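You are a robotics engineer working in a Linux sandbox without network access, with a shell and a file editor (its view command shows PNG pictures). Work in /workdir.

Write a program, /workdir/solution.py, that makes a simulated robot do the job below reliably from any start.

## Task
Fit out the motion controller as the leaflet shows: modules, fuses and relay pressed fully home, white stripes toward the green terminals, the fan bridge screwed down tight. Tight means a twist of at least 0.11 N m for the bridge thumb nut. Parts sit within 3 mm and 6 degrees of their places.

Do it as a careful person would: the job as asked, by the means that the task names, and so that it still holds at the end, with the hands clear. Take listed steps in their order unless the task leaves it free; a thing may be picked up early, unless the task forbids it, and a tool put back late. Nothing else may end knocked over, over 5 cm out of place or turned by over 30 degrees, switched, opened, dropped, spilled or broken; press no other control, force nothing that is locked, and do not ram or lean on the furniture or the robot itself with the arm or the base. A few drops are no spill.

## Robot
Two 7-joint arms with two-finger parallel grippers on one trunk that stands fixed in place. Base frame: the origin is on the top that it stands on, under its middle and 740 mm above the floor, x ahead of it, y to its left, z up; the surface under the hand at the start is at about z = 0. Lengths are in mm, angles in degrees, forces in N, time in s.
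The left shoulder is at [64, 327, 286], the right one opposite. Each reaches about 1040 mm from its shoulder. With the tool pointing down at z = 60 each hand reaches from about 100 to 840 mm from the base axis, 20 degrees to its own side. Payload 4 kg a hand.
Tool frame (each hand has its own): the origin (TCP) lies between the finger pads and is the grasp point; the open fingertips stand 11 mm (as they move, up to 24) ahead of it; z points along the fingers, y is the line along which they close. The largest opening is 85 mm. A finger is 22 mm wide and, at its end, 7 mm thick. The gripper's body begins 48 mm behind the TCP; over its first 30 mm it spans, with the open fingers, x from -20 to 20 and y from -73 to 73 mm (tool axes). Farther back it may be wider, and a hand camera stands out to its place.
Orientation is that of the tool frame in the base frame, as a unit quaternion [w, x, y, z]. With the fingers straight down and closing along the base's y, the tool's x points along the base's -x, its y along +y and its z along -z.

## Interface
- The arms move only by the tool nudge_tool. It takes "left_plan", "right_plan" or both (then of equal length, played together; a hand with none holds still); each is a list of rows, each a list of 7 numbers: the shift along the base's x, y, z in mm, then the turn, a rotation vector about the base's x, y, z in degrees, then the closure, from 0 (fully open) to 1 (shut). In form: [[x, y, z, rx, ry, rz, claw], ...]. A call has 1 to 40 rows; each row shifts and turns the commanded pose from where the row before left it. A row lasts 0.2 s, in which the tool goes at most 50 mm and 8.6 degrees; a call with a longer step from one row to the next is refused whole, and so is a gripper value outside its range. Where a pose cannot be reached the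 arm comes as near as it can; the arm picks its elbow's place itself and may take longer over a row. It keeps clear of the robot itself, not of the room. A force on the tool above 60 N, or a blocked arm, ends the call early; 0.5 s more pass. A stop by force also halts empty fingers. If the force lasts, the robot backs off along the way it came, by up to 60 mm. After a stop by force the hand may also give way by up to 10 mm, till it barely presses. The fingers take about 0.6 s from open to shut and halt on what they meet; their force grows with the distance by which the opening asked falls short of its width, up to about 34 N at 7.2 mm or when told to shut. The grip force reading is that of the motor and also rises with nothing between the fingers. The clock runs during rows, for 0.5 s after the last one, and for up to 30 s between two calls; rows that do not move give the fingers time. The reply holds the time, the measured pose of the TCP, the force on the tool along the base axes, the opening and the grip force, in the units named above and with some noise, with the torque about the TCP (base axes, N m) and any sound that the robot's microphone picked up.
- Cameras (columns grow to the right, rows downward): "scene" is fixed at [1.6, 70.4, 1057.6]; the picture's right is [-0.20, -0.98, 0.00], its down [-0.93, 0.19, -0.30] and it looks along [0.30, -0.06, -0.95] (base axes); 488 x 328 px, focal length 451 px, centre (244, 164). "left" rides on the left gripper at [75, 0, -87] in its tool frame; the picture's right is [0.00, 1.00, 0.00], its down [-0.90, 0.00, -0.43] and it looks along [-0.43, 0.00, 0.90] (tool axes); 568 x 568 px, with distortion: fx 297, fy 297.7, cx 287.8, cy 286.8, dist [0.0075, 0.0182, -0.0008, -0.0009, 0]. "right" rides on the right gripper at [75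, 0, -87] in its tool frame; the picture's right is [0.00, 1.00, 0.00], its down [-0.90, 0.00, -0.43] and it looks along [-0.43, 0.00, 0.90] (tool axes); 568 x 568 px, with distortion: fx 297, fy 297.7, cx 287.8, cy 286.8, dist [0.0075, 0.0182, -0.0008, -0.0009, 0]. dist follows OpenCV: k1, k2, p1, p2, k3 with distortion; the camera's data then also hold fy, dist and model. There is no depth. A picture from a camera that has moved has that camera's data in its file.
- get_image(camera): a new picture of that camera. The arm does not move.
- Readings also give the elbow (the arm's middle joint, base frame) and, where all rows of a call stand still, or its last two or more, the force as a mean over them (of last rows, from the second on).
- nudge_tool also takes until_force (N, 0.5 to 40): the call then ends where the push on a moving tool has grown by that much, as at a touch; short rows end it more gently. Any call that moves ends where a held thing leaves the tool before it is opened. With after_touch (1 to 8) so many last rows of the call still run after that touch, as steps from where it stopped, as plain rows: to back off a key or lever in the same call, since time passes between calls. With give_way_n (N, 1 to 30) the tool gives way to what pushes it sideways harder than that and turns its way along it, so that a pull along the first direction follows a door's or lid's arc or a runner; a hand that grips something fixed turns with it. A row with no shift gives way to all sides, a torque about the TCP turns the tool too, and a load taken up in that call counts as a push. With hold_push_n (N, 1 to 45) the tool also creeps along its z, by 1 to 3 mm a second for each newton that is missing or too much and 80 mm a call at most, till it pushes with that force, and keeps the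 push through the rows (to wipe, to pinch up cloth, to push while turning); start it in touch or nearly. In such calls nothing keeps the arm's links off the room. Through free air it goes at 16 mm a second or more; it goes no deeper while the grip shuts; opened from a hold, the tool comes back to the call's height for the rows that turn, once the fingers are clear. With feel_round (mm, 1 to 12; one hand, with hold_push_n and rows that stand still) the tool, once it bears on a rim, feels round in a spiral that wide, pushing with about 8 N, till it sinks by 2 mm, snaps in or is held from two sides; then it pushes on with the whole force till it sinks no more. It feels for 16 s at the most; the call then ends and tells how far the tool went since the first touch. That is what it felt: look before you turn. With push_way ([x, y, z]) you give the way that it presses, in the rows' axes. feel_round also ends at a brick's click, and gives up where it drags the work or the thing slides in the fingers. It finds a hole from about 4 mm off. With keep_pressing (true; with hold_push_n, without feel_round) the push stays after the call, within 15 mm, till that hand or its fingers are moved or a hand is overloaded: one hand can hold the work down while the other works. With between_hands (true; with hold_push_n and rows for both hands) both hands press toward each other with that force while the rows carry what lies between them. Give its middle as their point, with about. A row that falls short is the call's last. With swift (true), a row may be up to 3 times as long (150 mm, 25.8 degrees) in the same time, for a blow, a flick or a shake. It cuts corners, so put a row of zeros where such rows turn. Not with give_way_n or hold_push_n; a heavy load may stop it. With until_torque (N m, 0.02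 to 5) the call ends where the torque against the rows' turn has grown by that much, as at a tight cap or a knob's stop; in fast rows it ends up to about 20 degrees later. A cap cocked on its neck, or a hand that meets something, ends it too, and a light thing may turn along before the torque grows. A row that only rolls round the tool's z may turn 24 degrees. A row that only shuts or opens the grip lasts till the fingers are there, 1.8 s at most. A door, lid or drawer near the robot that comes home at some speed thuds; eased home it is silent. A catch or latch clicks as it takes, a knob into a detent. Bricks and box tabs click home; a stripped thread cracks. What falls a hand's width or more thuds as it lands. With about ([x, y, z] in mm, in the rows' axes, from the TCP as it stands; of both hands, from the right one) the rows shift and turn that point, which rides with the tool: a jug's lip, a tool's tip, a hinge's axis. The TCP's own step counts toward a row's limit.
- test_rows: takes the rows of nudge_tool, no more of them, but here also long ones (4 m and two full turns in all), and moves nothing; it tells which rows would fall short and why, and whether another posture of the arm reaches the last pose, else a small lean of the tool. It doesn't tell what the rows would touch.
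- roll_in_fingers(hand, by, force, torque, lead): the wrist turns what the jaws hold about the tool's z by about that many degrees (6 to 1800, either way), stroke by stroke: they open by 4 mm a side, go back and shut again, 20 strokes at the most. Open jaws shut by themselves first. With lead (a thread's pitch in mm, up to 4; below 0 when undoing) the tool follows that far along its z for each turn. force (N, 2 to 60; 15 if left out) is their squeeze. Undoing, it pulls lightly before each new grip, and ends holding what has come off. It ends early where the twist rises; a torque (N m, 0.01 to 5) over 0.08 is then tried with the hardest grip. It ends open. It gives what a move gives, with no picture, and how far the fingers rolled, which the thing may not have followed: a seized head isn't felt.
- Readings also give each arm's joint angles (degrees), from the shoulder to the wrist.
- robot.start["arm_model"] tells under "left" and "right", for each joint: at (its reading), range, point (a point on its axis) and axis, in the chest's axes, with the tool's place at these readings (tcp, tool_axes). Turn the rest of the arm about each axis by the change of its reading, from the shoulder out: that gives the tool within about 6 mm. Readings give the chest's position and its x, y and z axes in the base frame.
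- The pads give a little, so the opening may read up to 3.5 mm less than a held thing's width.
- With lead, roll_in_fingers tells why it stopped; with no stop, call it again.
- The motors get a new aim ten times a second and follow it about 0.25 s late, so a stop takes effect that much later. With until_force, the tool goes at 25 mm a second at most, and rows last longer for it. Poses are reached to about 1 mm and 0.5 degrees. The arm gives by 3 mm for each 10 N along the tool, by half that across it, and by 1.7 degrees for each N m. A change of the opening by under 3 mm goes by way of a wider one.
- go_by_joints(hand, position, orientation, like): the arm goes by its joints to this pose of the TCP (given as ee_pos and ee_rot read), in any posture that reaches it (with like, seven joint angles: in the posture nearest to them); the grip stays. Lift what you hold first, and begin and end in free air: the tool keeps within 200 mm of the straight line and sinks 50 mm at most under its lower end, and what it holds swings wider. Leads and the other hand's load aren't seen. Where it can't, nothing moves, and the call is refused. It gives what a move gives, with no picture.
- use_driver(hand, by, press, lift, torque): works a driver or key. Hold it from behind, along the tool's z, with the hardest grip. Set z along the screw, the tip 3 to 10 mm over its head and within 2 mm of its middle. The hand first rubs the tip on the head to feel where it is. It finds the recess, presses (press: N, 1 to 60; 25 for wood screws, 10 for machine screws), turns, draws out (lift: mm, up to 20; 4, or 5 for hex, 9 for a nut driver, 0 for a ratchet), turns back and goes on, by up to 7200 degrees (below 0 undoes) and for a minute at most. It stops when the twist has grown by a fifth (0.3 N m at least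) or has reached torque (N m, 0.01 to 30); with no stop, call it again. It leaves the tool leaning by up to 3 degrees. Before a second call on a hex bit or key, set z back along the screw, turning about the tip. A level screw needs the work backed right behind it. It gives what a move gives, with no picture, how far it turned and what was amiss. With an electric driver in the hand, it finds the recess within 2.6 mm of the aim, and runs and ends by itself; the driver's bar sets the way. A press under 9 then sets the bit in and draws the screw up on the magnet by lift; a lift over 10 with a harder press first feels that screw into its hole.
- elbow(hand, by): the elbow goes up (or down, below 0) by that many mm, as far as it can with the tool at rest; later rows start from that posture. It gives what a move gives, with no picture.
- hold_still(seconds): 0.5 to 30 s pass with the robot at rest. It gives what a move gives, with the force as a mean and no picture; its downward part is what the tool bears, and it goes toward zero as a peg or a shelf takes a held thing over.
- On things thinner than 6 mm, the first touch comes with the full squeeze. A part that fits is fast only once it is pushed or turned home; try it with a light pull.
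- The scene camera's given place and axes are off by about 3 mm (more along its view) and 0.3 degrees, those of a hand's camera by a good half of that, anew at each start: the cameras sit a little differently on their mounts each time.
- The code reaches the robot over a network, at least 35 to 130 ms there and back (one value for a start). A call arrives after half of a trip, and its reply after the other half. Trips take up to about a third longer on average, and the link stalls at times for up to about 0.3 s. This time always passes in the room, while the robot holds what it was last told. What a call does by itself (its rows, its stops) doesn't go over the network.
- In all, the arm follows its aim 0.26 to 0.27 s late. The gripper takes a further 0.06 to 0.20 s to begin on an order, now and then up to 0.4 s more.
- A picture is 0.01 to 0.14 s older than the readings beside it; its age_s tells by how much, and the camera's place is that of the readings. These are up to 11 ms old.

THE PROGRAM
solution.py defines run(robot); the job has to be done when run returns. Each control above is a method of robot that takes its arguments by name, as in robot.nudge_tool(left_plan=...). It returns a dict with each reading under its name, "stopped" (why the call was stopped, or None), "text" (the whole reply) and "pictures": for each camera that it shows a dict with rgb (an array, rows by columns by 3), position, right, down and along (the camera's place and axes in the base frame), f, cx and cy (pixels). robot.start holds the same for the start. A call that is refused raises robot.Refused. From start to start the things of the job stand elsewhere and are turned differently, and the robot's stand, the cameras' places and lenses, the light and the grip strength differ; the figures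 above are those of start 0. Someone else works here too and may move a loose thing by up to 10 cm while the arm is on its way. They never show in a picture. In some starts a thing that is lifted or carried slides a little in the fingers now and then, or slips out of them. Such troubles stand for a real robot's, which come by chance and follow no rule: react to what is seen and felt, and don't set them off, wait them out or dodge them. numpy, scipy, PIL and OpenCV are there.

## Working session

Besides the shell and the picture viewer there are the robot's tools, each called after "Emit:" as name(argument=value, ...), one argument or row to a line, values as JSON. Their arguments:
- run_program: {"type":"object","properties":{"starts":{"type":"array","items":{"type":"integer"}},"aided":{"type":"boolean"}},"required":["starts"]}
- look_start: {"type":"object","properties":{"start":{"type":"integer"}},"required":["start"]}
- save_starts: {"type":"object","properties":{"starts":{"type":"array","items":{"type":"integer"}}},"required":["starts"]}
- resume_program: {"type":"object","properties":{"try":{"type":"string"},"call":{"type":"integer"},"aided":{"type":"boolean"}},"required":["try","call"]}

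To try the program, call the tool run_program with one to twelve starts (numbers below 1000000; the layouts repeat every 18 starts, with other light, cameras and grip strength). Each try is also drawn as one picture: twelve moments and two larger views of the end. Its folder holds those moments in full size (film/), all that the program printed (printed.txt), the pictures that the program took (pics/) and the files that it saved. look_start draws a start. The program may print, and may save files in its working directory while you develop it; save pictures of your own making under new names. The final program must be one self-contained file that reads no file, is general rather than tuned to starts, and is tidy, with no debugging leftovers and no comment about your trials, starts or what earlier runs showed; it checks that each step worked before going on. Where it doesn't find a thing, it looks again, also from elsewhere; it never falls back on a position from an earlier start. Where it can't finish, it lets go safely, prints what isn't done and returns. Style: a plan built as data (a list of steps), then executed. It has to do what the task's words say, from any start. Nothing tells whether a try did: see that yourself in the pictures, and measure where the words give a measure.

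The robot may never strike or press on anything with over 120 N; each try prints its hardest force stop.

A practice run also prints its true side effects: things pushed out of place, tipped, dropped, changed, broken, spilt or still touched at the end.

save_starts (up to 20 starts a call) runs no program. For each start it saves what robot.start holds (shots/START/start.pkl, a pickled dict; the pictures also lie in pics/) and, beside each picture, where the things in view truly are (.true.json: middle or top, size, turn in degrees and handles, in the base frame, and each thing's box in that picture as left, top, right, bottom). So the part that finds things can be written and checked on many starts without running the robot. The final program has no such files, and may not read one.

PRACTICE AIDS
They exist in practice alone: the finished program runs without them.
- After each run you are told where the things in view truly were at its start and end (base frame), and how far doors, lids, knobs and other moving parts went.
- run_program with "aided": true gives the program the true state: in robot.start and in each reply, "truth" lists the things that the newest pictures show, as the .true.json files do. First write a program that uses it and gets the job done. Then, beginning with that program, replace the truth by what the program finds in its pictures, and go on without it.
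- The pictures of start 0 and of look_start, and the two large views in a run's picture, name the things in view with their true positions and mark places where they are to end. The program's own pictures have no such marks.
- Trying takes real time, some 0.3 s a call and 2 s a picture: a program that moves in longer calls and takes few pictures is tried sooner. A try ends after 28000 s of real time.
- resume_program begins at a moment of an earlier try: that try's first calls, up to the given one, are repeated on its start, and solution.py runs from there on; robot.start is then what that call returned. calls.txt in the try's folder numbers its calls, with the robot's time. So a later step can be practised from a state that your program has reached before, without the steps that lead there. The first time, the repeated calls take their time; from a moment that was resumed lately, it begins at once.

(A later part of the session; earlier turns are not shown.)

```bash
cd /workdir; cat src/j_handling.py
```

```text
# ---------------------------------------------------------------- handling parts

HEAVIEST = 1.0  # more than any part weighs
SLANTS = ((30, 90), (30, 270), (30, 180), (40, 180), (42, 0), (53, 0))  # lean and roll of a hand that keeps a tray down


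@dataclass
class Hold:
    """A part in a hand."""

    thing: Thing
    leg: Leg
    inside: np.ndarray  # the part's pose in the tool frame

    @property
    def hand(self):
        return self.leg.hand

    @property
    def pose(self):
        return self.hand.tool @ self.inside

    @property
    def firm(self):
        return self.hand.claw == 1 and self.leg.widths[0] < self.hand.width < self.leg.widths[1]

    def tool_for(self, T):
        return T @ inv(self.inside)

    def above(self, T):
        return self.pose[2, 3] - T[2, 3]

    def lower(self, T, touch):
        """Goes straight down till the part touches, at the latest somewhat under the height of T."""
        self.hand.move(shift(z=-self.above(T) - 0.45 * touch) @ self.hand.aim, step=3, touch=touch)


def press(hold, seat):
    """Presses a module, relay or fuse into its socket. One that is in it already may have snapped before."""
    hand, fresh = hold.hand, hold.above(seat) > 2
    hand.sounds.discard("snap")
    hold.lower(seat, 12)
    if "snap" not in hand.sounds and hold.above(seat) > 3:
        hand.push_down(18, feel_round=3)
    if hold.above(seat) < 4:
        hand.push_down(14, rows=4)
    if "snap" not in hand.sounds and hold.above(seat) < 4:
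        hand.push_down(28)
    if "snap" not in hand.sounds and (fresh or hold.above(seat) > 1):
        raise Failed("it did not snap into its socket")


def slide(hold, seat, short=0):
    """Slides a part down its studs to so far short of its seat, feeling round on their tips and their shoulders."""
    for _ in range(6):
        hold.lower(seat, 4)
        if hold.above(seat) < short + 1.3:
            return
        force, feel = (9, 3) if hold.pose[2, 3] > STUD_SHOULDER + 2 else (6, 1)
        hold.hand.push_down(force, feel_round=feel)
    raise Failed("it did not slide down")


def screw(hold, seat):
    """Puts a thumb nut on its thread and turns it tight. A twist that comes early counts only from a new grip."""
    to_go = 360 * THREAD_LENGTH / THREAD_PITCH if hold.above(seat) > THREAD_LENGTH + 4 else 0
    slide(hold, seat, THREAD_LENGTH + 1)
    for _ in range(4):
        rolled, tight = hold.hand.roll(1300, THREAD_PITCH, NUT_TORQUE)
        to_go -= rolled
        if tight and to_go > 0:
            raise Failed("the twist rose before the end of the thread")
        if tight:
            return
    raise Failed("it did not get tight")


class Fitter(Scout):
    """Picks parts up, turns them over where need be, and brings them home."""

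    def pick(self, thing, leg):
        """Shuts a hand on a part, after a last look."""
        hand, tool = leg.hand, leg.start @ leg.grasp
        self.go(hand, leg.courses)
        start = self.seen_at(hand.look(), thing, leg.start, (0.5, 0.5, 0.001, 0.001, 0.001, 1.5))
        if start is None or np.any(np.greater(gap(start, leg.start), (2.5, 8))):
            raise Failed("it is not where it was")
        tool = start @ leg.grasp
        hand.grip(leg.opening)
        hand.move(raised(tool, 35))
        try:
            hand.move(tool, step=4, touch=4)
            if gap(hand.tool, tool)[0] > (2 if hand.stopped else 4):
                raise Failed("the fingers met something" if hand.stopped else "the arm fell short of it")
            hand.grip(0)
            hold = Hold(thing, replace(leg, start=start), inv(hand.tool) @ start)
            hold.inside = shift(y=-(hold.inside @ leg.grasp)[1, 3]) @ hold.inside
            if not hold.firm:
                raise Failed(f"the fingers shut to {hand.width:.0f} mm, which doesn't fit the part")
        except Failed:
            self.withdraw(leg)
            raise
        return hold

    def withdraw(self, leg):
        leg.hand.grip(leg.opening)
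        leg.hand.move(raised(leg.hand.aim, RETREAT), step=15)

    def ways_onto(self, tray, hold, room):
        """The (cost, poses) by which the free hand's shut fingers come down aslant to keep a tray from lifting."""
        def leverage(spot):
            to_edges = [np.r_[high[:2] - place[:2], high[:2] + place[:2]]
                        for place in carry(inv(tray.pose), [hold.pose[:3, 3], spot])]
            return np.max(to_edges[0] / to_edges[1])

        high, ticks, courses = tray.kind.shape.high, range(-60, 61, 10), []
        spots = sorted(carry(tray.pose, [(x, y, 0) for x in ticks for y in ticks]), key=leverage)[:130]
        ground, things = self.world.ground().grown(2), Room(self.world.relief())
        points = np.vstack([BODY_POINTS, finger_points(0)])
        holder = KDTree(carry(hold.hand.tool, np.vstack([BODY_POINTS, finger_points(round(hold.hand.width))])))
        for yaw, (lean, roll) in itertools.product(range(-10, 191, 20), SLANTS):
            slant = turn(Z, -hold.hand.side * yaw) @ turn(Y, lean) @ DOWN @ turn(Z, roll) @ shift(z=-tip_reach(0))
            for spot in spots:
                over = shift(*spot + (2 - ground.clearance(spot + carry(slant, finger_points(0)))) * Z) @ slant
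                clear = over @ shift(z=-160)
                fits = things.cost(over, 0) < 12 and room.headroom(clear) > 20
                if fits and np.isinf(holder.query(carry(over, points), distance_upper_bound=14)[0]).all():
                    courses.append((60 * leverage(spot), [clear, over]))
                    break
        return courses

    def unplug(self, hold, tray):
        """Eases a part out of its holder while the other hand keeps the tray down."""
        hand, helper, relief = hold.hand, self.other(hold.hand), self.world.relief()
        for shape, T in hand.shapes():
            relief.add(shape, T)
        room = Room(relief)
        courses = [(cost, course) for cost, course in self.ways_onto(tray, hold, room)
                   if np.isfinite(helper.strain(course))]
        if not courses:
            raise Stuck("it is stuck in its holder, and the other hand can't get at the tray")
        try:
            clear, over = helper.travel(courses, room)
            try:
                helper.grip(0)
                helper.move(over, shift(z=-12) @ over, step=5, touch=4)
                helper.push_down(40, rows=10, keep_pressing=True)
                for _ in range(4):
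                    hand.move(raised(hand.aim, 7), step=0.2, touch=20)
                    if not HEAVIEST < hand.weigh() < 25:
                        break
                hand.sounds.discard("pop")
            finally:
                helper.move(over, clear, step=15)
                helper.grip(FULL_OPENING)
        finally:
            self.park(helper, room)

    def take_up(self, hold):
        """Gets the part a little way off the table, or out of its holder on a tray."""
        hand, start = hold.hand, hold.hand.aim
        hold.thing.driven = False
        trays = [thing for thing in self.world.things[1:] if thing.kind.flat and thing.bears(hold.thing)]
        for tray in (*trays, None):
            hand.move(raised(hand.aim, 10), step=5, touch=5)
            if not hand.stopped and hand.weigh() < HEAVIEST:
                return
            hand.move(start, step=3)
            if tray:
                self.unplug(hold, tray)
        raise Stuck("it is stuck")

    def bring(self, hold, T, height):
        """Lifts the part and takes it to that height over a pose."""
        hand, tool = hold.hand, hold.tool_for(T)
        self.take_up(hold)
        hand.move(raised(hand.aim, LIFT - 10), step=15)
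        shape = hold.thing.kind.shape
        load = carry(hold.inside, box_points(shape.low, shape.high, 10))
        hand.travel([(0, [raised(tool, max(height, LIFT)), tool])], Room(self.world.relief(hold.thing)), load)
        if not hold.firm:
            raise Failed("it slipped out of the fingers")
        if height < LIFT:
            hand.move(raised(tool, height), step=5, touch=5)
        if hand.stopped and gap(hand.tool, tool)[0] > 7:
            raise Failed("something is in the way")

    def look_in_hand(self, hold):
        """Corrects the part's pose in the hand, freely if it is seen to have slid. Returns the view."""
        hand, shape = hold.hand, hold.thing.kind.shape
        view, spreads = hand.look(), ((0.4, 0.3, 0.3, 0.4, 0.6, 0.6), (0.4, 0.3, 4, 0.6, 1.5, 0.8))
        poses = [refine([view], [shape], hold.pose, spread, hand.tool, strict=True) for spread in spreads]
        hold.inside = inv(hand.tool) @ poses[np.argmin(mismatches([view], shape, poses) + (0, 0.12))]
        return view.behind([(shape, hold.pose)])

    def put_down(self, hold, T):
        self.bring(hold, T, 8)
        hold.hand.move(raised(hold.tool_for(T), -3), step=3, touch=2.5)

    def line_up(self, hold, step):
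        """Takes the part to just over its socket or studs. Returns its seat."""
        board, hand, height = self.world.board, hold.hand, step.entry - step.seat
        local = inv(board.pose) @ hold.leg.target
        self.bring(hold, hold.leg.target, height + 12)
        self.follow_board(self.look_in_hand(hold))
        tool = hold.tool_for(board.pose @ local)
        if np.any(np.greater(gap(tool, board.pose @ local @ hold.leg.grasp), (6, 14))):
            raise Failed("it has slid too far in the fingers")
        hand.move(shift(z=height + 4) @ tool)
        return board.pose @ local

    def carry_out(self, thing, leg, step):
        """One leg of the part's route. After a mishap the part goes back where it lay, unless it is in its place."""
        hold = self.pick(thing, leg)
        try:
            if leg.last:
                step.means(hold, leg.target if step.entered(self.world.board, thing.pose) else self.line_up(hold, step))
                thing.driven = True
            else:
                self.put_down(hold, leg.target)
                thing.mishaps, thing.fetched = 0, not leg.routed
        except Failed as trouble:
            if isinstance(trouble, Stuck):
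                thing.foiled = leg.hand
            elif hold.firm and not step.entered(self.world.board, hold.pose):
                with contextlib.suppress(Failed):
                    self.put_down(hold, hold.leg.start)
            raise
        finally:
            thing.pose = hold.pose
            if not step.entered(self.world.board, hold.pose):
                thing.pose = thing.kind.settled(hold.pose, float(self.world.ground().under(thing.centre)))
            self.withdraw(leg)

    def check(self, hand, thing, step):
        """Looks whether the part that the hand has just left is home."""
        hand.grip(FULL_OPENING)
        view, board = hand.look(), self.world.board
        self.follow_board(view.behind([(thing.kind.shape, thing.pose)]))
        seat = min(thing.kind.twins(step.seat_on(board)), key=lambda T: gap(T, thing.pose)[1])
        T = self.seen_at(view, thing, seat, (0.15, 0.15, 3, 1, 1, 1))
        if T is None or not step.home(board, T):
            raise Failed("it is not seen to be home")
        thing.pose, thing.fitted = seat, True

    def left_of(self, plan):
        """The steps that aren't done. A pop tells that something has left its socket; then all are pressed anew."""
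        plugs = [step.part for step in plan if step.means is press]
        for hand in (hand for hand in self.hands if "pop" in hand.sounds):
            hand.sounds.discard("pop")
            for thing in (thing for thing in self.world.things if thing.kind.name in plugs):
                thing.driven = thing.fitted = False
        fitted = [thing for thing in self.world.things if thing.fitted]
        return [step for step in plan
                if not any(t.kind.name == step.part and step.home(self.world.board, t.pose) for t in fitted)]

    def choose(self, step):
        """The part for a step: one that is in its place already, else the one that promises least trouble."""
        board = self.world.board
        things = [thing for thing in self.world.loose if thing.kind.name == step.part]
        if not things:
            raise Lost("it is not to be seen")
        seat = step.seat_on(board)[:3, 3]
        return min(things, key=lambda thing: np.linalg.norm(thing.centre - seat) + 60 * thing.mishaps
                   + 2 * angle(thing.kind.plain(thing.pose)[:3, 2], Z) - 1000 * step.entered(board, thing.pose))

    def next_leg(self, thing, step):
        """The part to move next, and how: the one for the step or, if no hand can get at it, one beside it."""
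        world, kind = self.world, thing.kind
        tilts = np.array([angle(T[:3, 2], Z) for T in (np.eye(4), *kind.rests)]) - angle(thing.pose[:3, 2], Z)
        if step.entered(world.board, thing.pose):
            stops = (0,)
        elif thing.mishaps % 6 >= 4:
            stops = ()
        else:
            stops = (0, 1, 2) if np.abs(tilts).min() < 4 or kind.shape.radius > 50 else (1, 0, 2)
        for part in (thing, *world.beside(thing)):
            leg = Router(world, self.hands, part, step.seat_on(world.board)).first_leg(stops if part is thing else ())
            if leg:
                return part, leg
        thing.mishaps += 1
        raise Failed("no hand can get hold of it where it lies")

    def advance(self, step):
        """Takes a part one leg further. Tells whether the step is done."""
        thing, board = self.choose(step), self.world.board
        self.inspect(thing)
        if thing.driven and step.home(board, thing.pose):
            thing.pose, thing.fitted = step.seat_on(board), True
            return True
        thing, leg = self.next_leg(thing, step)
        try:
            self.carry_out(thing, leg, step)
        except Failed:
            thing.mishaps += 1
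            thing.misses += [(leg.hand, T @ leg.grasp) for T in (leg.start, leg.target)]
            raise
        if leg.last:
            self.check(leg.hand, thing, step)
        return leg.last
```

```bash
cd /workdir; cat src/i_looking.py src/f_world.py
```

```text
# ---------------------------------------------------------------- getting about and looking

# x, y and yaw of the left hand; mirrored for the right one.
LOOKOUTS = ((380, 430, 70), (380, 230, 70), (360, 0, 70), (300, -100, -10), (290, 120, -30), (330, 420, -70))
BOARD_SIGHTS = ((80, 25), (170, -10), (-90, 5), (0, -15))  # yaw and lean of the tool
CLOSE_SIGHTS = np.array([(25, 70, 70), (25, -70, 70), (-45, 0, 65), (-75, 0, 85)])  # the part, in the tool frame


class Scout:
    """The two hands, of which one works while the other is parked, and what they have seen."""

    def __init__(self, robot):
        self.hands, self.world = [Hand(robot, name) for name in HANDS], World()
        self.surveys, self.driver_colours = 0, None

    def other(self, hand):
        return self.hands[hand is self.hands[0]]

    def park(self, hand, room=None):
        if not hand.parked:
            with contextlib.suppress(Failed):
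                hand.travel(upright_at(hand.park), room or Room(self.world.relief()))
                hand.parked = True

    def go(self, hand, courses):
        """Parks the other hand, opens this one and takes it to the start of the best of the (cost, poses)."""
        self.park(self.other(hand))
        if hand.claw:
            hand.grip(FULL_OPENING)
        return hand.travel(courses, Room(self.world.relief()))

    def look_from(self, hand, choices):
        """A view for each list of (cost, poses) that the hand can get to."""
        views = []
        for courses in choices:
            with contextlib.suppress(Failed):
                self.go(hand, courses)
                views.append(hand.look())
        return views

    def overview(self, hand):
        """Views of the hand's side of the table, each time from somewhat different places."""
        choices = []
        for lookout in LOOKOUTS:
            x, y, yaw = lookout + RANDOM.uniform(-30, 30, 3) * (self.surveys > 0)
            over = shift(x, hand.side * y, 240) @ turn(Z, hand.side * yaw)
            choices.append([(abs(more), [over @ turn(Z, more) @ DOWN]) for more in (0, 25, -25)])
        views = self.look_from(hand, choices)
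        if views and not self.surveys:
            hand.camera.balance([view.rgb for view in views])
        return views

    def board_views(self, hand):
        middle = shift(*self.world.board.pose[:2, 3], 20)
        room, choices = Room(self.world.relief()), []
        for yaw, lean in BOARD_SIGHTS:
            courses = []
            for more, other in itertools.product(range(-60, 61, 20), (lean, 0, -lean)):
                T = middle @ turn(Z, hand.side * yaw + more) @ turn(Y, other) @ DOWN @ shift(-35, 0, -105)
                lack = max(25 - room.headroom(T), 0)
                courses.append((abs(more) + 3 * abs(other - lean) + lack, [shift(z=lack) @ T]))
            choices.append(courses)
        return [view.behind(self.world.on_board()) for view in self.look_from(hand, choices)]

    def survey(self, parts):
        """Looks the table over with both hands, and finds the board, the trays and the parts that aren't fitted."""
        views = [view for hand in self.hands for view in self.overview(hand)]
        self.surveys += 1
        old, world = self.world, World(Table(views), self.world.sought_in_vain)
        world.take_in(views, ["controller"])
        if world.board is None:
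            raise Failed("the controller is not to be seen")
        for thing in old.things:
            if old.board.bears(thing):
                world.add(replace(thing, pose=world.board.pose @ inv(old.board.pose) @ thing.pose))
        for name in ("module tray", "fan bridge", "fan tray"):
            world.take_in(views, [name])
        self.world = world
        near = [view for hand in self.hands[::-1] for view in self.board_views(hand)]
        if self.driver_colours is None:
            world.move_board(calibrate(near, MARKS, world.board.pose))
            judge_blur(near, TERMINALS[::2], world.board.pose)
            self.driver_colours = [bar_colour(near, bar, world.board.pose) for bar in COLOUR_BARS]
        else:
            world.move_board(refine(near, MARKS, world.board.pose, FLAT, softens=(3, 2, 2, 1.2, 0.6, 0.6)))
        world.take_in(views + near, parts(self.driver_colours))
        world.recall(old)
        for thing in world.things[1:]:
            if thing.kind.shape.radius > 50:
                world.relocate(views, thing)

    def viewpoints(self, hand, thing, distance):
        """The (cost, tool pose) from which a hand can look at a part; after a mishap, chance has a say in the costs."""
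        room, points = Room(self.world.relief()), []
        for sight, lean, yaw in itertools.product(CLOSE_SIGHTS * distance, (0, 20, -20), range(0, 360, 30)):
            T = shift(*thing.centre) @ turn(Z, yaw) @ turn(Y, lean) @ DOWN @ shift(*-sight)
            lack = max(22 - room.headroom(T), 0)
            cost = abs(lean) + 0.7 * lack + 0.3 * sight[2] + RANDOM.uniform(0, 20) * bool(thing.mishaps)
            if lack < 200:
                points.append((cost + hand.strain([shift(z=lack) @ T]), shift(z=lack) @ T))
        return sorted(points, key=lambda point: point[0])

    def views_of(self, thing, distance):
        """Views from three sides of where a part should be, by the hand that gets there more easily."""
        points, views = {hand: self.viewpoints(hand, thing, distance) for hand in self.hands}, []
        hand = min(self.hands, key=lambda hand:
                   np.mean([min(cost, 200) for cost, _ in points[hand][:12]] or 200) + 12 * hand.parked)

        def sameness(T):
            line = (T @ MOUNT)[:3, 3] - thing.centre
            return sum(3 * max(42 - angle(line, view.eye[:3, 3] - thing.centre), 0) for view in views)

        for _ in range(3):
            courses = [(cost + sameness(T), [T]) for cost, T in points[hand]]
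            self.go(hand, sorted(courses, key=lambda course: course[0])[:16])
            views.append(hand.look())
        return views

    def inspect(self, thing):
        """Finds the exact pose of a part, and of those beside it. If it isn't there, it looks round from higher up."""
        world, close, place = self.world, 1.8 if thing.kind.shape.radius > 50 else 1, thing.centre
        for _ in range(3):
            views = self.views_of(thing, close)
            if world.relocate(views, thing):
                for other in world.beside(thing):
                    world.relocate(views, other)
                return
            thing.mishaps += 1
            views += self.views_of(thing, 2.3)
            nearby = find(views, [thing.kind], world.shapes(thing), world.chance)
            if not nearby:
                break
            thing.pose = nearby[0].pose
        world.things.remove(thing)
        world.sought_in_vain.append((thing.kind, place))
        raise Lost("it is not where it was")

    def seen_at(self, view, thing, T, spread):
        """The pose of a part that should be at T, or None if the view doesn't show it there."""
        kind, view = thing.kind, view.behind(self.world.blockers(thing))
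        T = refine([view], [kind.shape], T, spread, softens=(2, 1.2, 1.2, 0.6, 0.6))
        evidences = evidence_round([view], kind, carry(T, kind.shape.centre), self.world.shapes(thing))
        return T if evidences and present(evidences, kind, T) else None

    def follow_board(self, view):
        """Keeps up with small shifts of the board."""
        views, T, fits = [view.behind(self.world.on_board())], self.world.board.pose, []
        for doubt, softens in [(0.7, (2, 1.2))] + [(3, (5, 4, 4, 3, 3, 2, 2))] * 3:
            T = refine(views, MARKS, T, np.multiply(doubt, (1, 1, 0.001, 0.001, 0.001, 0.55)),
                       softens=(*softens, 1.2, 0.6, 0.6))
            fits.append((agreement(views, MARKS, T), T))
            if fits[-1][0] > 0.8:
                break
        agreed, T = max(fits, key=lambda fit: fit[0])
        if agreed < 0.52:
            raise Lost("the board is not where it was")
        self.world.move_board(T)


# ---------------------------------------------------------------- what stands where

WALL_X = 680
ROBOT_BODY = Shape(block("black", 110, 90, 0, 1100, (5, 0)), block("black", 130, 660, 0, 420, (-80, 0)),
                   *[disc("black", 130, 0, 420, (60, y)) for y in (-330, 330)])


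@dataclass(eq=False)
class Thing:
    kind: Kind
    pose: np.ndarray
    driven: bool = False  # felt or heard to go home
    fitted: bool = False  # seen to be home as well
    fetched: bool = False  # last put down only to get it into the open
    mishaps: int = 0  # since it was last put down as planned
    foiled: "Hand" = None  # the one that last failed to pull it loose
    misses: list = field(default_factory=list)  # (hand, tool pose) at the ends of legs that came to nothing

    @property
    def centre(self):
        return carry(self.pose, self.kind.shape.centre)

    def bears(self, part):
        return not part.kind.flat and np.all(np.abs(carry(inv(self.pose), part.centre)[:2]) < self.kind.shape.high[:2])


class World:
    """The things that have been found, and the table under them."""

    def __init__(self, table=None, sought_in_vain=()):
        self.things, self.table = [], table
        self.sought_in_vain = list(sought_in_vain)  # (kind, place)

    @property
    def board(self):
        return self.things[0] if self.things else None

    @property
    def loose(self):
        return [thing for thing in self.things if not thing.kind.flat and not thing.fitted]

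    def shapes(self, but=None):
        return [(thing.kind.shape, thing.pose) for thing in self.things if thing is not but]

    def blockers(self, but):
        """What may stand between a camera and that thing."""
        parts = [thing for thing in self.things if not (thing is but or thing.kind.flat)]
        return [(part.kind.shape, part.pose) for part in parts] + [(STUDS, self.board.pose)]

    def beside(self, thing):
        return [other for other in self.loose if other is not thing and other.kind.shape.radius < 50
                and np.linalg.norm(other.centre - thing.centre) < 55]

    def take_in(self, views, names):
        """Adds those of the named things that the views show and that aren't known yet."""
        known = [thing.kind.name for thing in self.things]
        wanted = [KINDS[name] for name in dict.fromkeys(names) for _ in range(names.count(name) - known.count(name))]
        for match in find(views, wanted, self.shapes(), self.chance) if wanted else []:
            thing = Thing(match.kind, match.pose)
            if thing.kind.shape.radius > 50:
                self.relocate(views, thing)
            self.add(thing)

    def add(self, thing):
        self.things.append(thing)
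        self.table.explain(thing.kind.shape, thing.pose)

    def relocate(self, views, thing):
        """Corrects a thing's pose; tells whether the views show it."""
        if thing.kind.flat:
            T = locate_flat(views, thing.kind, thing.pose, [(part.kind.shape, part.pose) for part in self.loose])
        else:
            views = [view.behind(self.blockers(thing)) for view in views]
            floor = self.ground(BOARD_TOP + 1).grown(-2)
            T = locate(views, thing.kind, thing.pose, self.shapes(thing), self.ground(), floor)
        if T is not None:
            thing.pose = T
            self.table.explain(thing.kind.shape, T)
        return T is not None

    def recall(self, old):
        """Takes over what an earlier survey's world knew of the mishaps with parts that still lie where they did."""
        for thing, before in itertools.product(self.loose, old.loose):
            if thing.kind is before.kind and np.linalg.norm(thing.centre - before.centre) < 15:
                thing.fetched, thing.foiled = before.fetched, before.foiled
                thing.mishaps, thing.misses = before.mishaps, before.misses

    def on_board(self):
        return [(STUDS, self.board.pose)] + [(thing.kind.shape, thing.pose) for thing in self.things if thing.fitted]

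    def move_board(self, T):
        change = T @ inv(self.board.pose)
        for thing in self.things:
            thing.pose = change @ thing.pose if thing.fitted else thing.pose
        self.board.pose = T

    def chance(self, kind):
        """How likely each place on the table is to hold a thing of that kind."""
        if self.board is None:
            return self.table.top * (GRID[..., 0] < 500)
        robot, bulky = Relief(), self.table.bulky
        robot.add(ROBOT_BODY, np.eye(4))
        chance = np.clip((750 - np.linalg.norm(GRID - self.board.centre, axis=2)) / 300, 0.05, 1)
        chance[robot.under(GRID) > 0] = 0
        for place in (place for other, place in self.sought_in_vain if other is kind):
            chance[np.linalg.norm((GRID - place)[..., :2], axis=2) < 30] *= 0.7
        if self.furnished:
            chance[morph(bulky, cv2.MORPH_DILATE, 24)] *= 0.5
        return chance * self.table.top * np.where(bulky, 0 if self.furnished else 0.25, 1)

    @property
    def furnished(self):
        return sum(thing.kind.flat for thing in self.things) == 3

    def ground(self, below=np.inf):
        """What parts may lie on, as far as it ends below that height."""
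        relief = Relief()
        for thing in self.things:
            if thing.kind.flat or (thing.fitted and np.isinf(below)):
                relief.add(thing.kind.shape, thing.pose, below)
        return relief

    def relief(self, but=None):
        relief = Relief()
        if self.table:
            step = int(GRID_STEP)
            heights = self.table.heights().repeat(step, 0).repeat(step, 1)
            row, col = (GRID[0, 0, :2] - Relief.CORNER).astype(int) - 1
            relief.heights[row:row + heights.shape[0], col:col + heights.shape[1]] = heights
        relief.heights[WALL_X - Relief.CORNER[0]:] = 2000
        for shape, T in [(ROBOT_BODY, np.eye(4))] + self.shapes(but) + (self.on_board() if self.board else []):
            relief.add(shape, T)
        return relief

    def free_spots(self, thing, count=6):
        """Bare places with room round them where the thing may be put down, the handiest first."""
        bare = self.table.top & ~morph(self.table.covered, cv2.MORPH_OPEN, 12)
        bare &= self.relief(thing).grown(2).under(GRID) == 0
        room = cv2.distanceTransform(np.pad(bare, 1).astype(np.uint8), cv2.DIST_L2, 5)[1:-1, 1:-1] * GRID_STEP
        way = np.linalg.norm(GRID - thing.centre, axis=2) + np.linalg.norm(GRID - self.board.centre, axis=2)
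        awkward = np.interp(GRID[..., 0], (100, 240, 280, 420, 700), (250, 10, 0, 0, 70))
        worth = np.minimum(room, 100) - 0.06 * way - awkward
        worth[room < thing.kind.shape.radius + 16] = -np.inf
        spots = []
        while len(spots) < count and np.isfinite(worth.max()):
            spots.append(GRID[np.unravel_index(worth.argmax(), worth.shape)])
            worth[np.linalg.norm(GRID - spots[-1], axis=2) < 70] = -np.inf
        return spots
```

```bash
cd /workdir; cat src/g_routes.py; cat tools/hooks.py
```

```text
# ---------------------------------------------------------------- grasps, and routes from where a part lies to its seat

PAD_HALF_WIDTH, STEEPEST = 11, 68
HOVER, LIFT, RETREAT = 90, 40, 65  # heights of the hand: for a last look, with a part, and after letting go


def surface(shape, step=0.8):
    """Points on the four-cornered faces of a shape, with their normals and the areas that they stand for."""
    points, normals, areas = [], [], []
    for face, normal in zip(shape.faces, shape.normals):
        if len(face) == 4:
            sides = shape.corners[face[[1, 3]]] - shape.corners[face[0]]
            lengths = np.linalg.norm(sides, axis=1)
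            shares = np.array(list(itertools.product(*[(np.arange(n) + 0.5) / n for n in np.ceil(lengths / step)])))
            points += list(shape.corners[face[0]] + shares @ sides)
            normals += [normal] * len(shares)
            areas += [lengths.prod() / len(shares)] * len(shares)
    return np.array(points), np.array(normals), np.array(areas)


class Grasps:
    """Ways to pinch a kind of thing, the best first: tool poses in its frame. Those of a family have the same axes."""

    def __init__(self, kind, from_above):
        shape, rows = kind.shape, []
        points, normals, areas = surface(shape)
        lines = [(turn(Z, 90), 0)]
        lines += [(turn(Z, 0), 3)] if kind.symmetry != ROUND else []
        lines += [(turn(X, 90), 10)] if kind.tips is None else []
        leans = (0,) if from_above else range(0, 360, 10)
        for family, ((line, extra), lean) in enumerate(itertools.product(lines, leans)):
            axes = (line @ turn(Y, lean) @ DOWN)[:3, :3]
            faces = (np.abs(normals @ axes[:, 1]) > 0.3) & (np.linalg.norm(points - shape.centre, axis=1) < 36)
            across, aside, deep = ((points[faces] - shape.centre) @ axes).T
            depths = np.arange(deep.min() + 3, min(deep.max() + 2, deep.min() + 30))
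            depths = np.array([shape.centre[2] - kind.tips]) if from_above else depths
            for offset in (0,) if from_above else range(-15, 16, 3):
                margins = np.minimum(PAD_HALF_WIDTH - np.abs(across - offset), depths[:, None] - deep)
                halves = np.max(np.abs(aside) * (margins > -1.2), 1)
                pads = [(margins > 0.5) & (side * aside > halves[:, None] - 0.35) for side in (-1, 1)]
                patches = np.minimum(*[pad @ areas[faces] for pad in pads])
                for depth, half, patch in zip(depths, halves, patches):
                    span = 2 * half if from_above else np.ptp(shape.corners @ axes[:, 1])
                    if patch > 3.5 and span < FULL_OPENING - 8:
                        tool = pose(shape.centre, axes) @ shift(offset, 0, depth - tip_reach(2 * half))
                        cost = extra + 70 / np.sqrt(patch) + 0.02 * offset ** 2
                        rows += [(cost, 2 * family + k, tool * (sign, sign, 1, 1), 2 * half, span)
                                 for k, sign in enumerate((1, -1))]
        rows.sort(key=lambda row: row[0])
        self.costs, self.families, self.tools, self.widths, self.spans = (np.array(column) for column in zip(*rows))
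        self.reaches = np.array([tip_reach(width) for width in self.widths])

    def fingertips(self, chosen, play):
        """Points on what the ends of the fingers sweep as they close from that far off the part, in the tool frame."""
        across, out, back = np.array([(x, y, z) for x in np.linspace(-1, 1, 7) for y in np.linspace(0, 1, 4)
                                      for z in (0, 6, 12) if z == 0 or abs(x) == 1]).T
        inner, outer = self.widths[chosen, None] / 2, self.spans[chosen, None] / 2 + play + 7.5
        finger = np.broadcast_arrays(across * PAD_HALF_WIDTH, inner + out * (outer - inner),
                                     self.reaches[chosen, None] - back)
        return np.concatenate([np.stack(finger, 2) * (1, side, 1) for side in (-1, 1)], 1)


grasps_for = cache(Grasps)


def raised(T, height):
    """A tool pose taken up by so much, square to the line along which the fingers close."""
    return shift(*height * unit(Z - T[:3, 1] * T[2, 1])) @ T


@dataclass(eq=False)
class Leg:
    """One hand carries a part from its start to a target."""

    cost: float
    hand: "Hand"
    start: np.ndarray
    target: np.ndarray
    grasp: np.ndarray  # the tool's pose in the part's frame
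    widths: tuple  # the least and the most that the fingers may read when they hold it
    opening: float
    last: bool = False  # the target is the part's seat
    routed: bool = True  # the way on from the target is known

    @cached_property
    def courses(self):
        """(Cost, tool poses) from over the start on: gliding to the target either way round or, at a price, not."""
        pick, place = self.start @ self.grasp, self.target @ self.grasp
        lines = [arc(raised(pick, LIFT), raised(place, LIFT), long_way) for long_way in (False, True)]
        ahead = [(0.05 * len(line), [*every(8, line), place]) for line in lines] + [(120, [])]
        return [(cost, [raised(pick, HOVER), pick, *poses]) for cost, poses in ahead]

    @cached_property
    def whole_cost(self):
        return self.cost + 0.5 * min(cost + self.hand.strain(course) for cost, course in self.courses)


def best_legs(legs, count):
    """The cheapest legs, with the way from start to target counted in."""
    legs = sorted((leg for leg in legs if np.isfinite(leg.cost)), key=lambda leg: leg.cost)
    return sorted(legs[:2 * count + 2], key=lambda leg: leg.whole_cost)[:count]


class Router:
    """Plans how a part gets to its seat: at once, or by way of being put down in handier poses."""

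    def __init__(self, world, hands, thing, seat):
        self.hands, self.thing, self.kind, self.seat = hands, thing, thing.kind, seat
        self.relief, self.spots, self.strains = world.relief(thing), world.free_spots(thing), {}
        self.room = self.play = None

    def first_leg(self, numbers_of_stops):
        """Tries routes with wide margins, then with narrow ones; failing these, only gets the part into the open."""
        for routed, margin in itertools.product((True, False), (2, 1)):
            self.room, self.play = Room(self.relief, margin), 2 * margin
            if routed:
                legs = (self.route(self.thing.pose, stops) for stops in numbers_of_stops if self.seat_in_reach())
                leg = next(filter(None, legs), None)
            else:
                leg = self.fetch()
            if leg:
                return leg
        return None

    def seat_in_reach(self):
        grasps = grasps_for(self.kind, self.kind.tips is not None)
        return any(np.isfinite(self.costs(grasps, T, 2, np.isfinite(grasps.costs))).any()
                   for T in self.kind.twins(self.seat))

    def pinches(self):
        """The best (cost, tool pose, width) with which the fingers get round the part from above, even loosely."""
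        T, pinches = self.thing.pose, []
        points, middle = carry(T, self.kind.shape.corners), carry(T, self.kind.balance_point)
        low, high = points[:, 2].min(), points[:, 2].max()
        levels = np.arange(low + 0.8, high - 2, max(1, (high - low) / 5))
        for yaw, lean, offset, level in itertools.product(range(0, 360, 15), (0, -15, 15), (0, -5, 5, -10, 10), levels):
            frame = shift(*middle[:2], level) @ turn(Z, yaw) @ turn(Y, lean) @ DOWN
            sides = carry(inv(frame), points)[:, 1]
            width = np.ptp(sides)
            tool = frame @ shift(offset, sides.min() + width / 2, -tip_reach(width))
            if width < FULL_OPENING - 10 and np.isfinite(self.room.cost(tool, width)):
                cost = self.room.cost(tool, width + 2 * self.play) + abs(offset) + 0.15 * abs(lean) + width + 2 * level
                pinches += [(cost, tool, width)] * bool(np.isfinite(cost))
        return sorted(pinches, key=lambda pinch: pinch[0])[:80]

    def fetch(self):
        """A leg to a free spot. A part that lies on its side in the open already is let go aslant, to tip over."""
        T, tumble = self.thing.pose, self.thing.fetched and angle(self.thing.pose[:3, 2], Z) > 10
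        legs = [Leg(cost + self.strain(hand, tool), hand, T, T, inv(T) @ tool, (1, width + 2.5), width + 2 * self.play,
                    routed=False) for cost, tool, width in self.pinches() for hand in self.hands]
        spots = [spot + 10 * tumble * Z for spot in self.spots if np.linalg.norm(spot - self.thing.centre) > 50]
        for leg in sorted((leg for leg in legs if np.isfinite(leg.cost)), key=lambda leg: leg.cost)[:10]:
            across, ends = np.cross((T @ leg.grasp)[:3, 1], Z), []
            for spot, yaw, slant in itertools.product(spots, (0, 45, -45, 90, -90), (40, -40) if tumble else (0,)):
                target = self.kind.stood(turn(Z, yaw) @ turn(across, slant) @ T, spot)
                cost = self.room.cost(target @ leg.grasp, leg.opening) + self.strain(leg.hand, target @ leg.grasp)
                extra = len(ends) + angle(target[:3, 2], Z) + tumble * RANDOM.uniform(0, 150)
                ends += [replace(leg, target=target, cost=cost + extra)] * bool(cost < 50)
            if ends:
                return best_legs(ends, 1)[0]
        return None

    def route(self, T, stops):
        """The first leg, with the cost of all, of a route with so many stops on the table."""
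        grasps = grasps_for(self.kind, stops == 0 and self.kind.tips is not None)
        starts = self.kind.twins(T)
        picks = np.array([self.costs(grasps, start, 0.4, np.ones(len(grasps.costs), bool)) for start in starts])
        cheapest = picks.min(0) + grasps.costs

        def legs_to(target, extra=0):
            costs = cheapest + self.costs(grasps, target, 0.4 if stops else 2, np.isfinite(cheapest).any(0)) + extra
            return [Leg(costs[h, k], self.hands[h], starts[picks[:, h, k].argmin()], target, grasps.tools[k],
                        (max(grasps.widths[k] - 4.5, 0.7), grasps.widths[k] + 2.5), grasps.spans[k] + 2 * self.play,
                        last=stops == 0) for h, k in enumerate(costs.argmin(1))]

        if np.isinf(cheapest).all():
            return None
        if stops == 0:
            legs = [leg for target in self.kind.twins(self.seat) for leg in legs_to(target)]
        else:
            legs = self.legs_with_stop(legs_to, stops)
        return next(iter(best_legs(legs, 1)), None)

    def legs_with_stop(self, legs_to, stops):
        legs, fair = [], 80 * (stops + 1)
        for spot in self.spots:
            places = [shift(*spot) @ turn(Z, yaw) for yaw in range(0, 360, 30)]
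            rests = {leg: place @ rest for rest, release, extra in self.releases(stops) for place in places
                     for leg in legs_to(place @ release, extra)}
            for leg in best_legs(rests, 10 if stops == 1 else 2):
                onward = self.route(rests[leg], stops - 1)
                if onward:
                    legs.append(replace(leg, cost=leg.cost + onward.whole_cost))
            if any(leg.whole_cost < fair for leg in best_legs(legs, 1)):
                break
            fair += 15
        return legs

    def releases(self, stops):
        """Rests from which the seat is few enough stops away, poses from which the part drops into them, and costs."""
        for rest in self.kind.rests:
            tilt, steadiness = angle(rest[:3, 2], Z), self.kind.steadiness(rest)
            if rest is self.kind.rests[0] or (steadiness > 10 and tilt < 118 * (stops - 1)):
                yield rest, rest, 100 / steadiness
                for axis in (X, -X, Y, -Y) if tilt < 1 and steadiness > 25 else ():
                    yield rest, self.kind.stood(turn(axis, 12) @ rest, np.zeros(3)), 15

    def costs(self, grasps, T, margin, among):
        """For each hand and grasp, the cost of holding the part at that pose; infinite where it can't be done."""
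        costs = np.full((len(self.hands), len(among)), np.inf)
        chosen = np.flatnonzero(among & (grasps.tools[:, :3, 2] @ T[2, :3] < -np.cos(np.radians(STEEPEST))))
        tools = T @ grasps.tools[chosen]
        tips = grasps.fingertips(chosen, self.play) @ tools[:, :3, :3].transpose(0, 2, 1) + tools[:, None, :3, 3]
        chosen = chosen[self.room.tight.clearance(tips) > margin] if len(chosen) else chosen
        for family in np.unique(grasps.families[chosen]):
            members = chosen[grasps.families[chosen] == family]
            tool = T @ grasps.tools[members[0]]
            cost = self.room.cost(tool, grasps.spans[members[0]] + 2 * self.play) + 0.15 * angle(tool[:3, 2], -Z)
            if np.isfinite(cost):
                costs[:, members] = [[cost + self.strain(hand, tool)] for hand in self.hands]
        return costs

    def strain(self, hand, tool):
        key = hand.name, np.rint(tool[:3] * (10, 10, 10, 0.1)).astype(int).tobytes()
        if key not in self.strains:
            missed = sum(other is hand and np.all(np.less(gap(tool, T), (15, 15))) for other, T in self.thing.misses)
            reluctance = 25 * missed + 150 * (hand is self.thing.foiled) + 3 * hand.parked
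            self.strains[key] = hand.strain([raised(tool, RETREAT), tool]) + reluctance
        return self.strains[key]


# ================================================================ DEV HOOKS
LIMIT_MIN, STEPS, DROPS = eval(open('/workdir/tmp/dev.txt').read())
import os, pickle, time, traceback, resource
np.set_printoptions(suppress=True, linewidth=200, precision=1)
_N = {'red driver module':'red driver','purple driver module':'purple driver','processor module':'processor','radio module':'radio','brass spacer':'spacer','bridge thumb nut':'thumb nut','motion controller':'controller'}
class D: n = 0; t = 0; truth = None; looks = []; f = None; joints = {}; a = q = 0; t0 = time.time(); limit = LIMIT_MIN * 60
def log(*a):
    if D.f is None: D.f = open('log.txt', 'w')
    print(f'{D.n:4d} {D.t:6.0f}', *a, file=D.f, flush=True)
class Proxy:
    def __init__(s, r): s.r = r; s.start = r.start; s.Refused = r.Refused
    def __getattr__(s, name):
        def f(**kw):
            if time.time() - D.t0 > D.limit + 120: raise Timeout
            try: rep = getattr(s.r, name)(**kw)
            except s.r.Refused as e:
                log('REFUSED', name, str(e)[:150], np.array(kw.get('position', 0)), np.array(kw.get('like', 0)), 'from', D.joints.get(kw.get('hand'))); raise
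            if name == 'test_rows': D.n += 1; 'short' in rep['text'] and log('short', rep['text'][-150:]); return rep
            D.n += 1; dt = rep.get('time_s', D.t) - D.t; D.t += dt
            if name == 'get_image': D.truth = rep.get('truth'); return rep
            h = kw.get('hand') or ('left' if 'left_plan' in kw else 'right')
            if name == 'hold_still': log('   . weigh', rep['left_mean force'][2], rep['right_mean force'][2]); return rep
            if kw.get('until_force') == 24: log('   . both', [(rep[k + '_ee_pos'], rep[k + '_wrist_force']) for k in HANDS])
            D.joints[h] = np.array(rep[h + '_joint angles'])
            extra = [l[:70] for l in rep['text'].split('\n') if not l.startswith(('left_', 'right_', 'chest', 'time_s', 'left j', 'right j', 'truth'))]
            opts = {k: v for k, v in kw.items() if k in ('until_force', 'hold_push_n', 'feel_round', 'by')}
            log('   .', name[:5], h[0], opts or '', np.array(rep[h + '_ee_pos']), 'F', np.array(rep[h + '_wrist_force']), 'w', rep[h + '_width'], extra or '', f'{dt:.0f}s' if name[0] == 'g' else '')
            return rep
        return f
def versus(kind, T):
    c = carry(T, kind.shape.centre); yaw = np.degrees(np.arctan2(T[1, 0], T[0, 0])); s = f'{c} T{angle(T[:3, 2], Z):.0f} yaw{yaw:.0f}'
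    ts = [t for t in D.truth or [] if _N.get(t['name'], t['name']) == kind.name]
    if ts:
        t = min(ts, key=lambda t: np.linalg.norm(c - t['centre'])); s += f" | err {c - t['centre']} true T{t.get('tilt')} yaw{t.get('yaw')}"
    return s
def wrap(owner, name, after=None, before=None):
    old = owner[name] if isinstance(owner, dict) else getattr(owner, name)
    def new(*a, **k):
        t0 = time.process_time(); b = before(*a, **k) if before else None
        try: r = old(*a, **k)
        except Failed as e: log('FAIL in', name, ':', e); raise
        if after: after(r, time.process_time() - t0, b, *a, **k)
        return r
    owner.__setitem__(name, new) if isinstance(owner, dict) else setattr(owner, name, new)
def _look(v, dt, b, hand):
    D.looks.append(dict(n=D.n, hand=hand.name, tool=v.tool, width=hand.width, truth=D.truth)); v.n = D.n
    with open('looks.pkl', 'ab') as f: pickle.dump(D.looks[-1], f)
wrap(Hand, 'look', _look)
wrap(globals(), 'locate', lambda T, dt, b, views, kind, T0, *a: log('locate', kind.name, f'q{D.q:.1f} a{D.a:.2f}', 'NONE near ' + versus(kind, T0) if T is None else versus(kind, T), f'{dt:.0f}s'))
wrap(globals(), 'agreement', lambda m, *a: setattr(D, 'a', m))
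wrap(globals(), 'present', None, lambda *a: setattr(D, 'a', 0))
def _tl(T): return round(angle(T[:3, 2], -Z))
wrap(Router, 'first_leg', lambda g, dt, b, r, n: log('NO LEG') if g is None else log('leg', g.hand.name, 'last' if g.last else f'to {g.target[:3, 3]}', f'c{g.cost:.0f}+{g.whole_cost - g.cost:.0f} tilts {_tl(g.start @ g.grasp)},{_tl(g.target @ g.grasp)} w{g.widths[0]:.0f}-{g.widths[1]:.0f} o{g.opening:.1f}', 'grasp', g.grasp[:3, 3], f'{dt:.0f}s'))
wrap(Fitter, 'look_in_hand', lambda v, dt, b, s, h: log('in hand', offset_from(h.inside, b, carry(b, h.thing.kind.shape.centre)), versus(h.thing.kind, h.pose)), lambda s, h: h.inside.copy())
wrap(Scout, 'seen_at', lambda T, dt, b, s, v, th, T0, sp: log('seen', th.kind.name, None if T is None else offset_from(T, T0, carry(T0, th.kind.shape.centre)), f'q{D.q:.1f} a{D.a:.2f}'))
wrap(Scout, 'follow_board', lambda r, dt, b, s, v: log('board', offset_from(s.world.board.pose, b, b[:3, 3])[[0, 1, 5]], f'a{D.a:.2f}'), lambda s, v: s.world.board.pose)
wrap(globals(), 'judge', lambda m, *a: setattr(D, 'q', m.quality))
wrap(Hold, 'lower', lambda r, dt, b, h, T, touch: log('lowered', (inv(T) @ h.pose)[:3, 3]))
wrap(Fitter, 'withdraw', None, lambda s, leg: log('release', (inv(leg.target) @ leg.hand.tool @ inv(leg.grasp))[:3, 3]))
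def _late(*a):
    if time.time() - D.t0 > D.limit: raise Timeout
wrap(Scout, 'survey', None, _late)
wrap(Scout, 'survey', lambda r, dt, b, s, p: log('survey', f'{dt:.0f}s', s.driver_colours, [(t.kind.name, t.centre.round()[:2].tolist()) for t in s.world.things if not t.fitted], [h.camera.blur for h in s.hands]))
wrap(Hand, 'detour', lambda r, dt, b, h, *a: log('detour', h.joints, f'{dt:.0f}s'))
_nudge, _dice = Hand.nudge, np.random.default_rng()
def _dropping(s, rows, aim=None, **o):
    if s.claw == 1 and len(rows) > 3 and not any(o.values()) and _dice.random() < DROPS * len(rows) / 30:
        k = _dice.integers(2, len(rows)); plan = s.plan(rows[:k]); plan[s.name + '_plan'][-1][6] = 0.3; log('INJECTED DROP')
        s.call(s.robot.nudge_tool, None, **plan); s.turn_joints(s.tool, s.joints); raise Failed('it slipped out of the fingers (injected)')
    return _nudge(s, rows, aim, **o)
Hand.nudge = _dropping
wrap(Hand, 'glide', lambda r, dt, b, h, c, room, load, way: log('glide', bool(r), way, np.array(gap(h.tool, c[0])), h.joints))
wrap(Hand, 'swing', lambda r, dt, b, h, *a: r and log('swing', 'LOADED' * (h.claw == 1), h.joints))
class Timeout(Exception): pass
def snapshot(s, step):
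    w = s.world
    pickle.dump(dict(n=D.n, t=D.t, step=str(step), index=make_plan(s.driver_colours).index(step), colours=s.driver_colours, surveys=s.surveys, table={k: np.packbits(v) for k, v in vars(w.table).items()},
        things=[(t.kind.name, t.pose, t.driven, t.fitted, t.mishaps, [(h.name, T) for h, T in t.misses]) for t in w.things],
        hands=[(h.camera.mount, h.camera.gain, h.camera.blur, h.aim, h.claw, h.parked, h.joints, h.tool) for h in s.hands]), open(f'state{D.n}.pkl', 'wb'))
    log('=====', step, resource.getrusage(0).ru_maxrss // 1024, 'MB', f'real {time.time() - D.t0:.0f} cpu {time.process_time():.0f}')
    if time.time() - D.t0 > D.limit: raise Timeout
wrap(Fitter, 'advance', None, snapshot)
def restore(s, path):
    S = pickle.load(open(path, 'rb')); table = Table.__new__(Table)
    for k, v in S['table'].items(): setattr(table, k, np.unpackbits(v)[:GRID[..., 0].size].reshape(GRID.shape[:2]) > 0)
    s.world, s.driver_colours, s.surveys = World(table), S['colours'], S['surveys']; hs = {h.name: h for h in s.hands}
    s.world.things = [Thing(KINDS[n], T, d, f, False, *k, misses=[(hs[h], P) for h, P in m]) for n, T, d, f, *k, m in S['things']]
    for h, v in zip(s.hands, S['hands']): h.camera.mount, h.camera.gain, h.camera.blur, h.aim, h.claw, h.parked, h.joints, h.tool = v
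    D.n, D.t = S['n'], S['t']; return S['index']
_run = run
def run(robot):
    robot = Proxy(robot)
    try:
        if 'arm_model' in robot.start and len(robot.start['pictures']) == 3 and robot.start.get('time_s', 1) == 0:
            pickle.dump({k: v for k, v in robot.start.items() if k != 'pictures'} | dict(pictures={h: dict(robot.start['pictures'][h], rgb=np.zeros((568, 568, 0))) for h in HANDS}), open('start.pkl', 'wb'))
            if STEPS is None: return _run(robot)
            fitter = Fitter(robot); first_survey(fitter); plan = make_plan(fitter.driver_colours)
            for k in STEPS:
                if not execute(fitter, plan[k]): break
                print('Fitted', plan[k])
            if os.path.exists('/workdir/tmp/exp.py'): exec(open('/workdir/tmp/exp.py').read(), globals() | dict(fitter=fitter, plan=plan))
            return
        folder, n, count = open('/workdir/tmp/resume.txt').read().split()[:3]
        first = pickle.load(open(f'/workdir/runs/{folder}/start.pkl', 'rb')); pickle.dump(first, open('start.pkl', 'wb'))
        robot.start = first | robot.start | dict(pictures=first['pictures']); fitter = Fitter(robot)
        k = restore(fitter, f'/workdir/runs/{folder}/state{n}.pkl')
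        for step in make_plan(fitter.driver_colours)[k:k + int(count)]:
            if not execute(fitter, step): break
            print('Fitted', step)
    except Timeout: print('dev time limit')
    except Exception: log(traceback.format_exc()); raise
```

```bash
cd /workdir; ls runs/034_start86 | head; ls runs/034_start86/pics | wc -l; cat runs/034_start86/printed.txt; wc -l runs/034_start86/calls.txt; sed -n 150,260p runs/034_start86/calls.txt | cut -c1-200
```

```text
calls.txt
film
film.png
pics
printed.txt
solution.py
274
Fitted: red driver (axis 1 socket)
Fitted: purple driver (axis 2 socket)
Fitted: red driver (axis 3 socket)
Fitted: purple driver (axis 4 socket)
Fitted: purple driver (axis 5 socket)
Not done: blue fuse (15 A socket), yellow fuse (20 A socket), relay (relay socket), radio (radio socket), processor (processor socket), spacer (first stud), spacer (second stud), fan bridge (both studs), thumb nut (first stud), thumb nut (second stud)
877 runs/034_start86/calls.txt
150 252.0 s get_image
151 252.2 s test_rows
152 254.2 s nudge_tool
153 255.0 s go_by_joints
154 255.1 s get_image
155 255.4 s test_rows
156 261.8 s nudge_tool
157 262.6 s go_by_joints
158 262.6 s get_image
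159 263.9 s test_rows
160 266.5 s nudge_tool
161 267.4 s go_by_joints
162 267.4 s get_image
163 268.9 s nudge_tool
164 270.1 s nudge_tool
165 272.6 s nudge_tool
166 273.9 s nudge_tool
167 275.2 s nudge_tool
168 278.3 s hold_still
169 279.5 s nudge_tool
170 279.6 s test_rows
171 282.2 s nudge_tool
172 284.0 s nudge_tool
173 284.0 s get_image
174 287.1 s nudge_tool
175 289.1 s nudge_tool
176 290.6 s nudge_tool
177 292.5 s nudge_tool
178 294.3 s nudge_tool
179 295.9 s nudge_tool
180 296.0 s get_image
181 296.6 s test_rows
182 299.6 s nudge_tool
183 300.6 s go_by_joints
184 300.6 s get_image
185 300.9 s test_rows
186 307.3 s nudge_tool
187 308.1 s go_by_joints
188 308.2 s get_image
189 308.4 s test_rows
190 317.1 s nudge_tool
191 318.1 s nudge_tool
192 318.9 s go_by_joints
193 318.9 s get_image
194 322.8 s go_by_joints
195 323.0 s test_rows
196 326.4 s nudge_tool
197 327.3 s go_by_joints
198 327.5 s test_rows
199 333.8 s nudge_tool
200 334.6 s go_by_joints
201 334.6 s get_image
202 336.5 s nudge_tool
203 337.7 s nudge_tool
204 340.3 s nudge_tool
205 341.5 s nudge_tool
206 342.7 s nudge_tool
207 345.7 s hold_still
208 346.9 s nudge_tool
209 347.0 s test_rows
210 350.4 s nudge_tool
211 352.2 s nudge_tool
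212 352.3 s get_image
213 353.7 s nudge_tool
214 355.7 s nudge_tool
215 357.1 s nudge_tool
216 358.5 s nudge_tool
217 360.3 s nudge_tool
218 361.8 s nudge_tool
219 361.9 s get_image
220 362.6 s test_rows
221 365.4 s nudge_tool
222 366.2 s go_by_joints
223 366.3 s get_image
224 366.5 s test_rows
225 368.5 s nudge_tool
226 369.4 s go_by_joints
227 369.4 s get_image
228 369.7 s test_rows
229 373.9 s nudge_tool
230 374.8 s go_by_joints
231 374.9 s get_image
232 377.7 s test_rows
233 382.5 s nudge_tool
234 383.4 s go_by_joints
235 383.4 s get_image
236 384.9 s nudge_tool
237 386.1 s nudge_tool
238 388.7 s nudge_tool
239 389.7 s nudge_tool
240 391.1 s nudge_tool
241 394.1 s hold_still
242 395.5 s nudge_tool
243 395.6 s test_rows
244 399.8 s nudge_tool
245 401.6 s nudge_tool
246 401.7 s get_image
247 403.1 s nudge_tool
248 404.9 s nudge_tool
249 406.3 s nudge_tool
250 407.9 s nudge_tool
251 409.7 s nudge_tool
252 411.1 s nudge_tool
253 411.2 s get_image
254 412.0 s test_rows
255 415.6 s nudge_tool
256 416.4 s go_by_joints
257 416.5 s get_image
258 416.8 s test_rows
259 421.8 s nudge_tool
260 422.6 s go_by_joints
```

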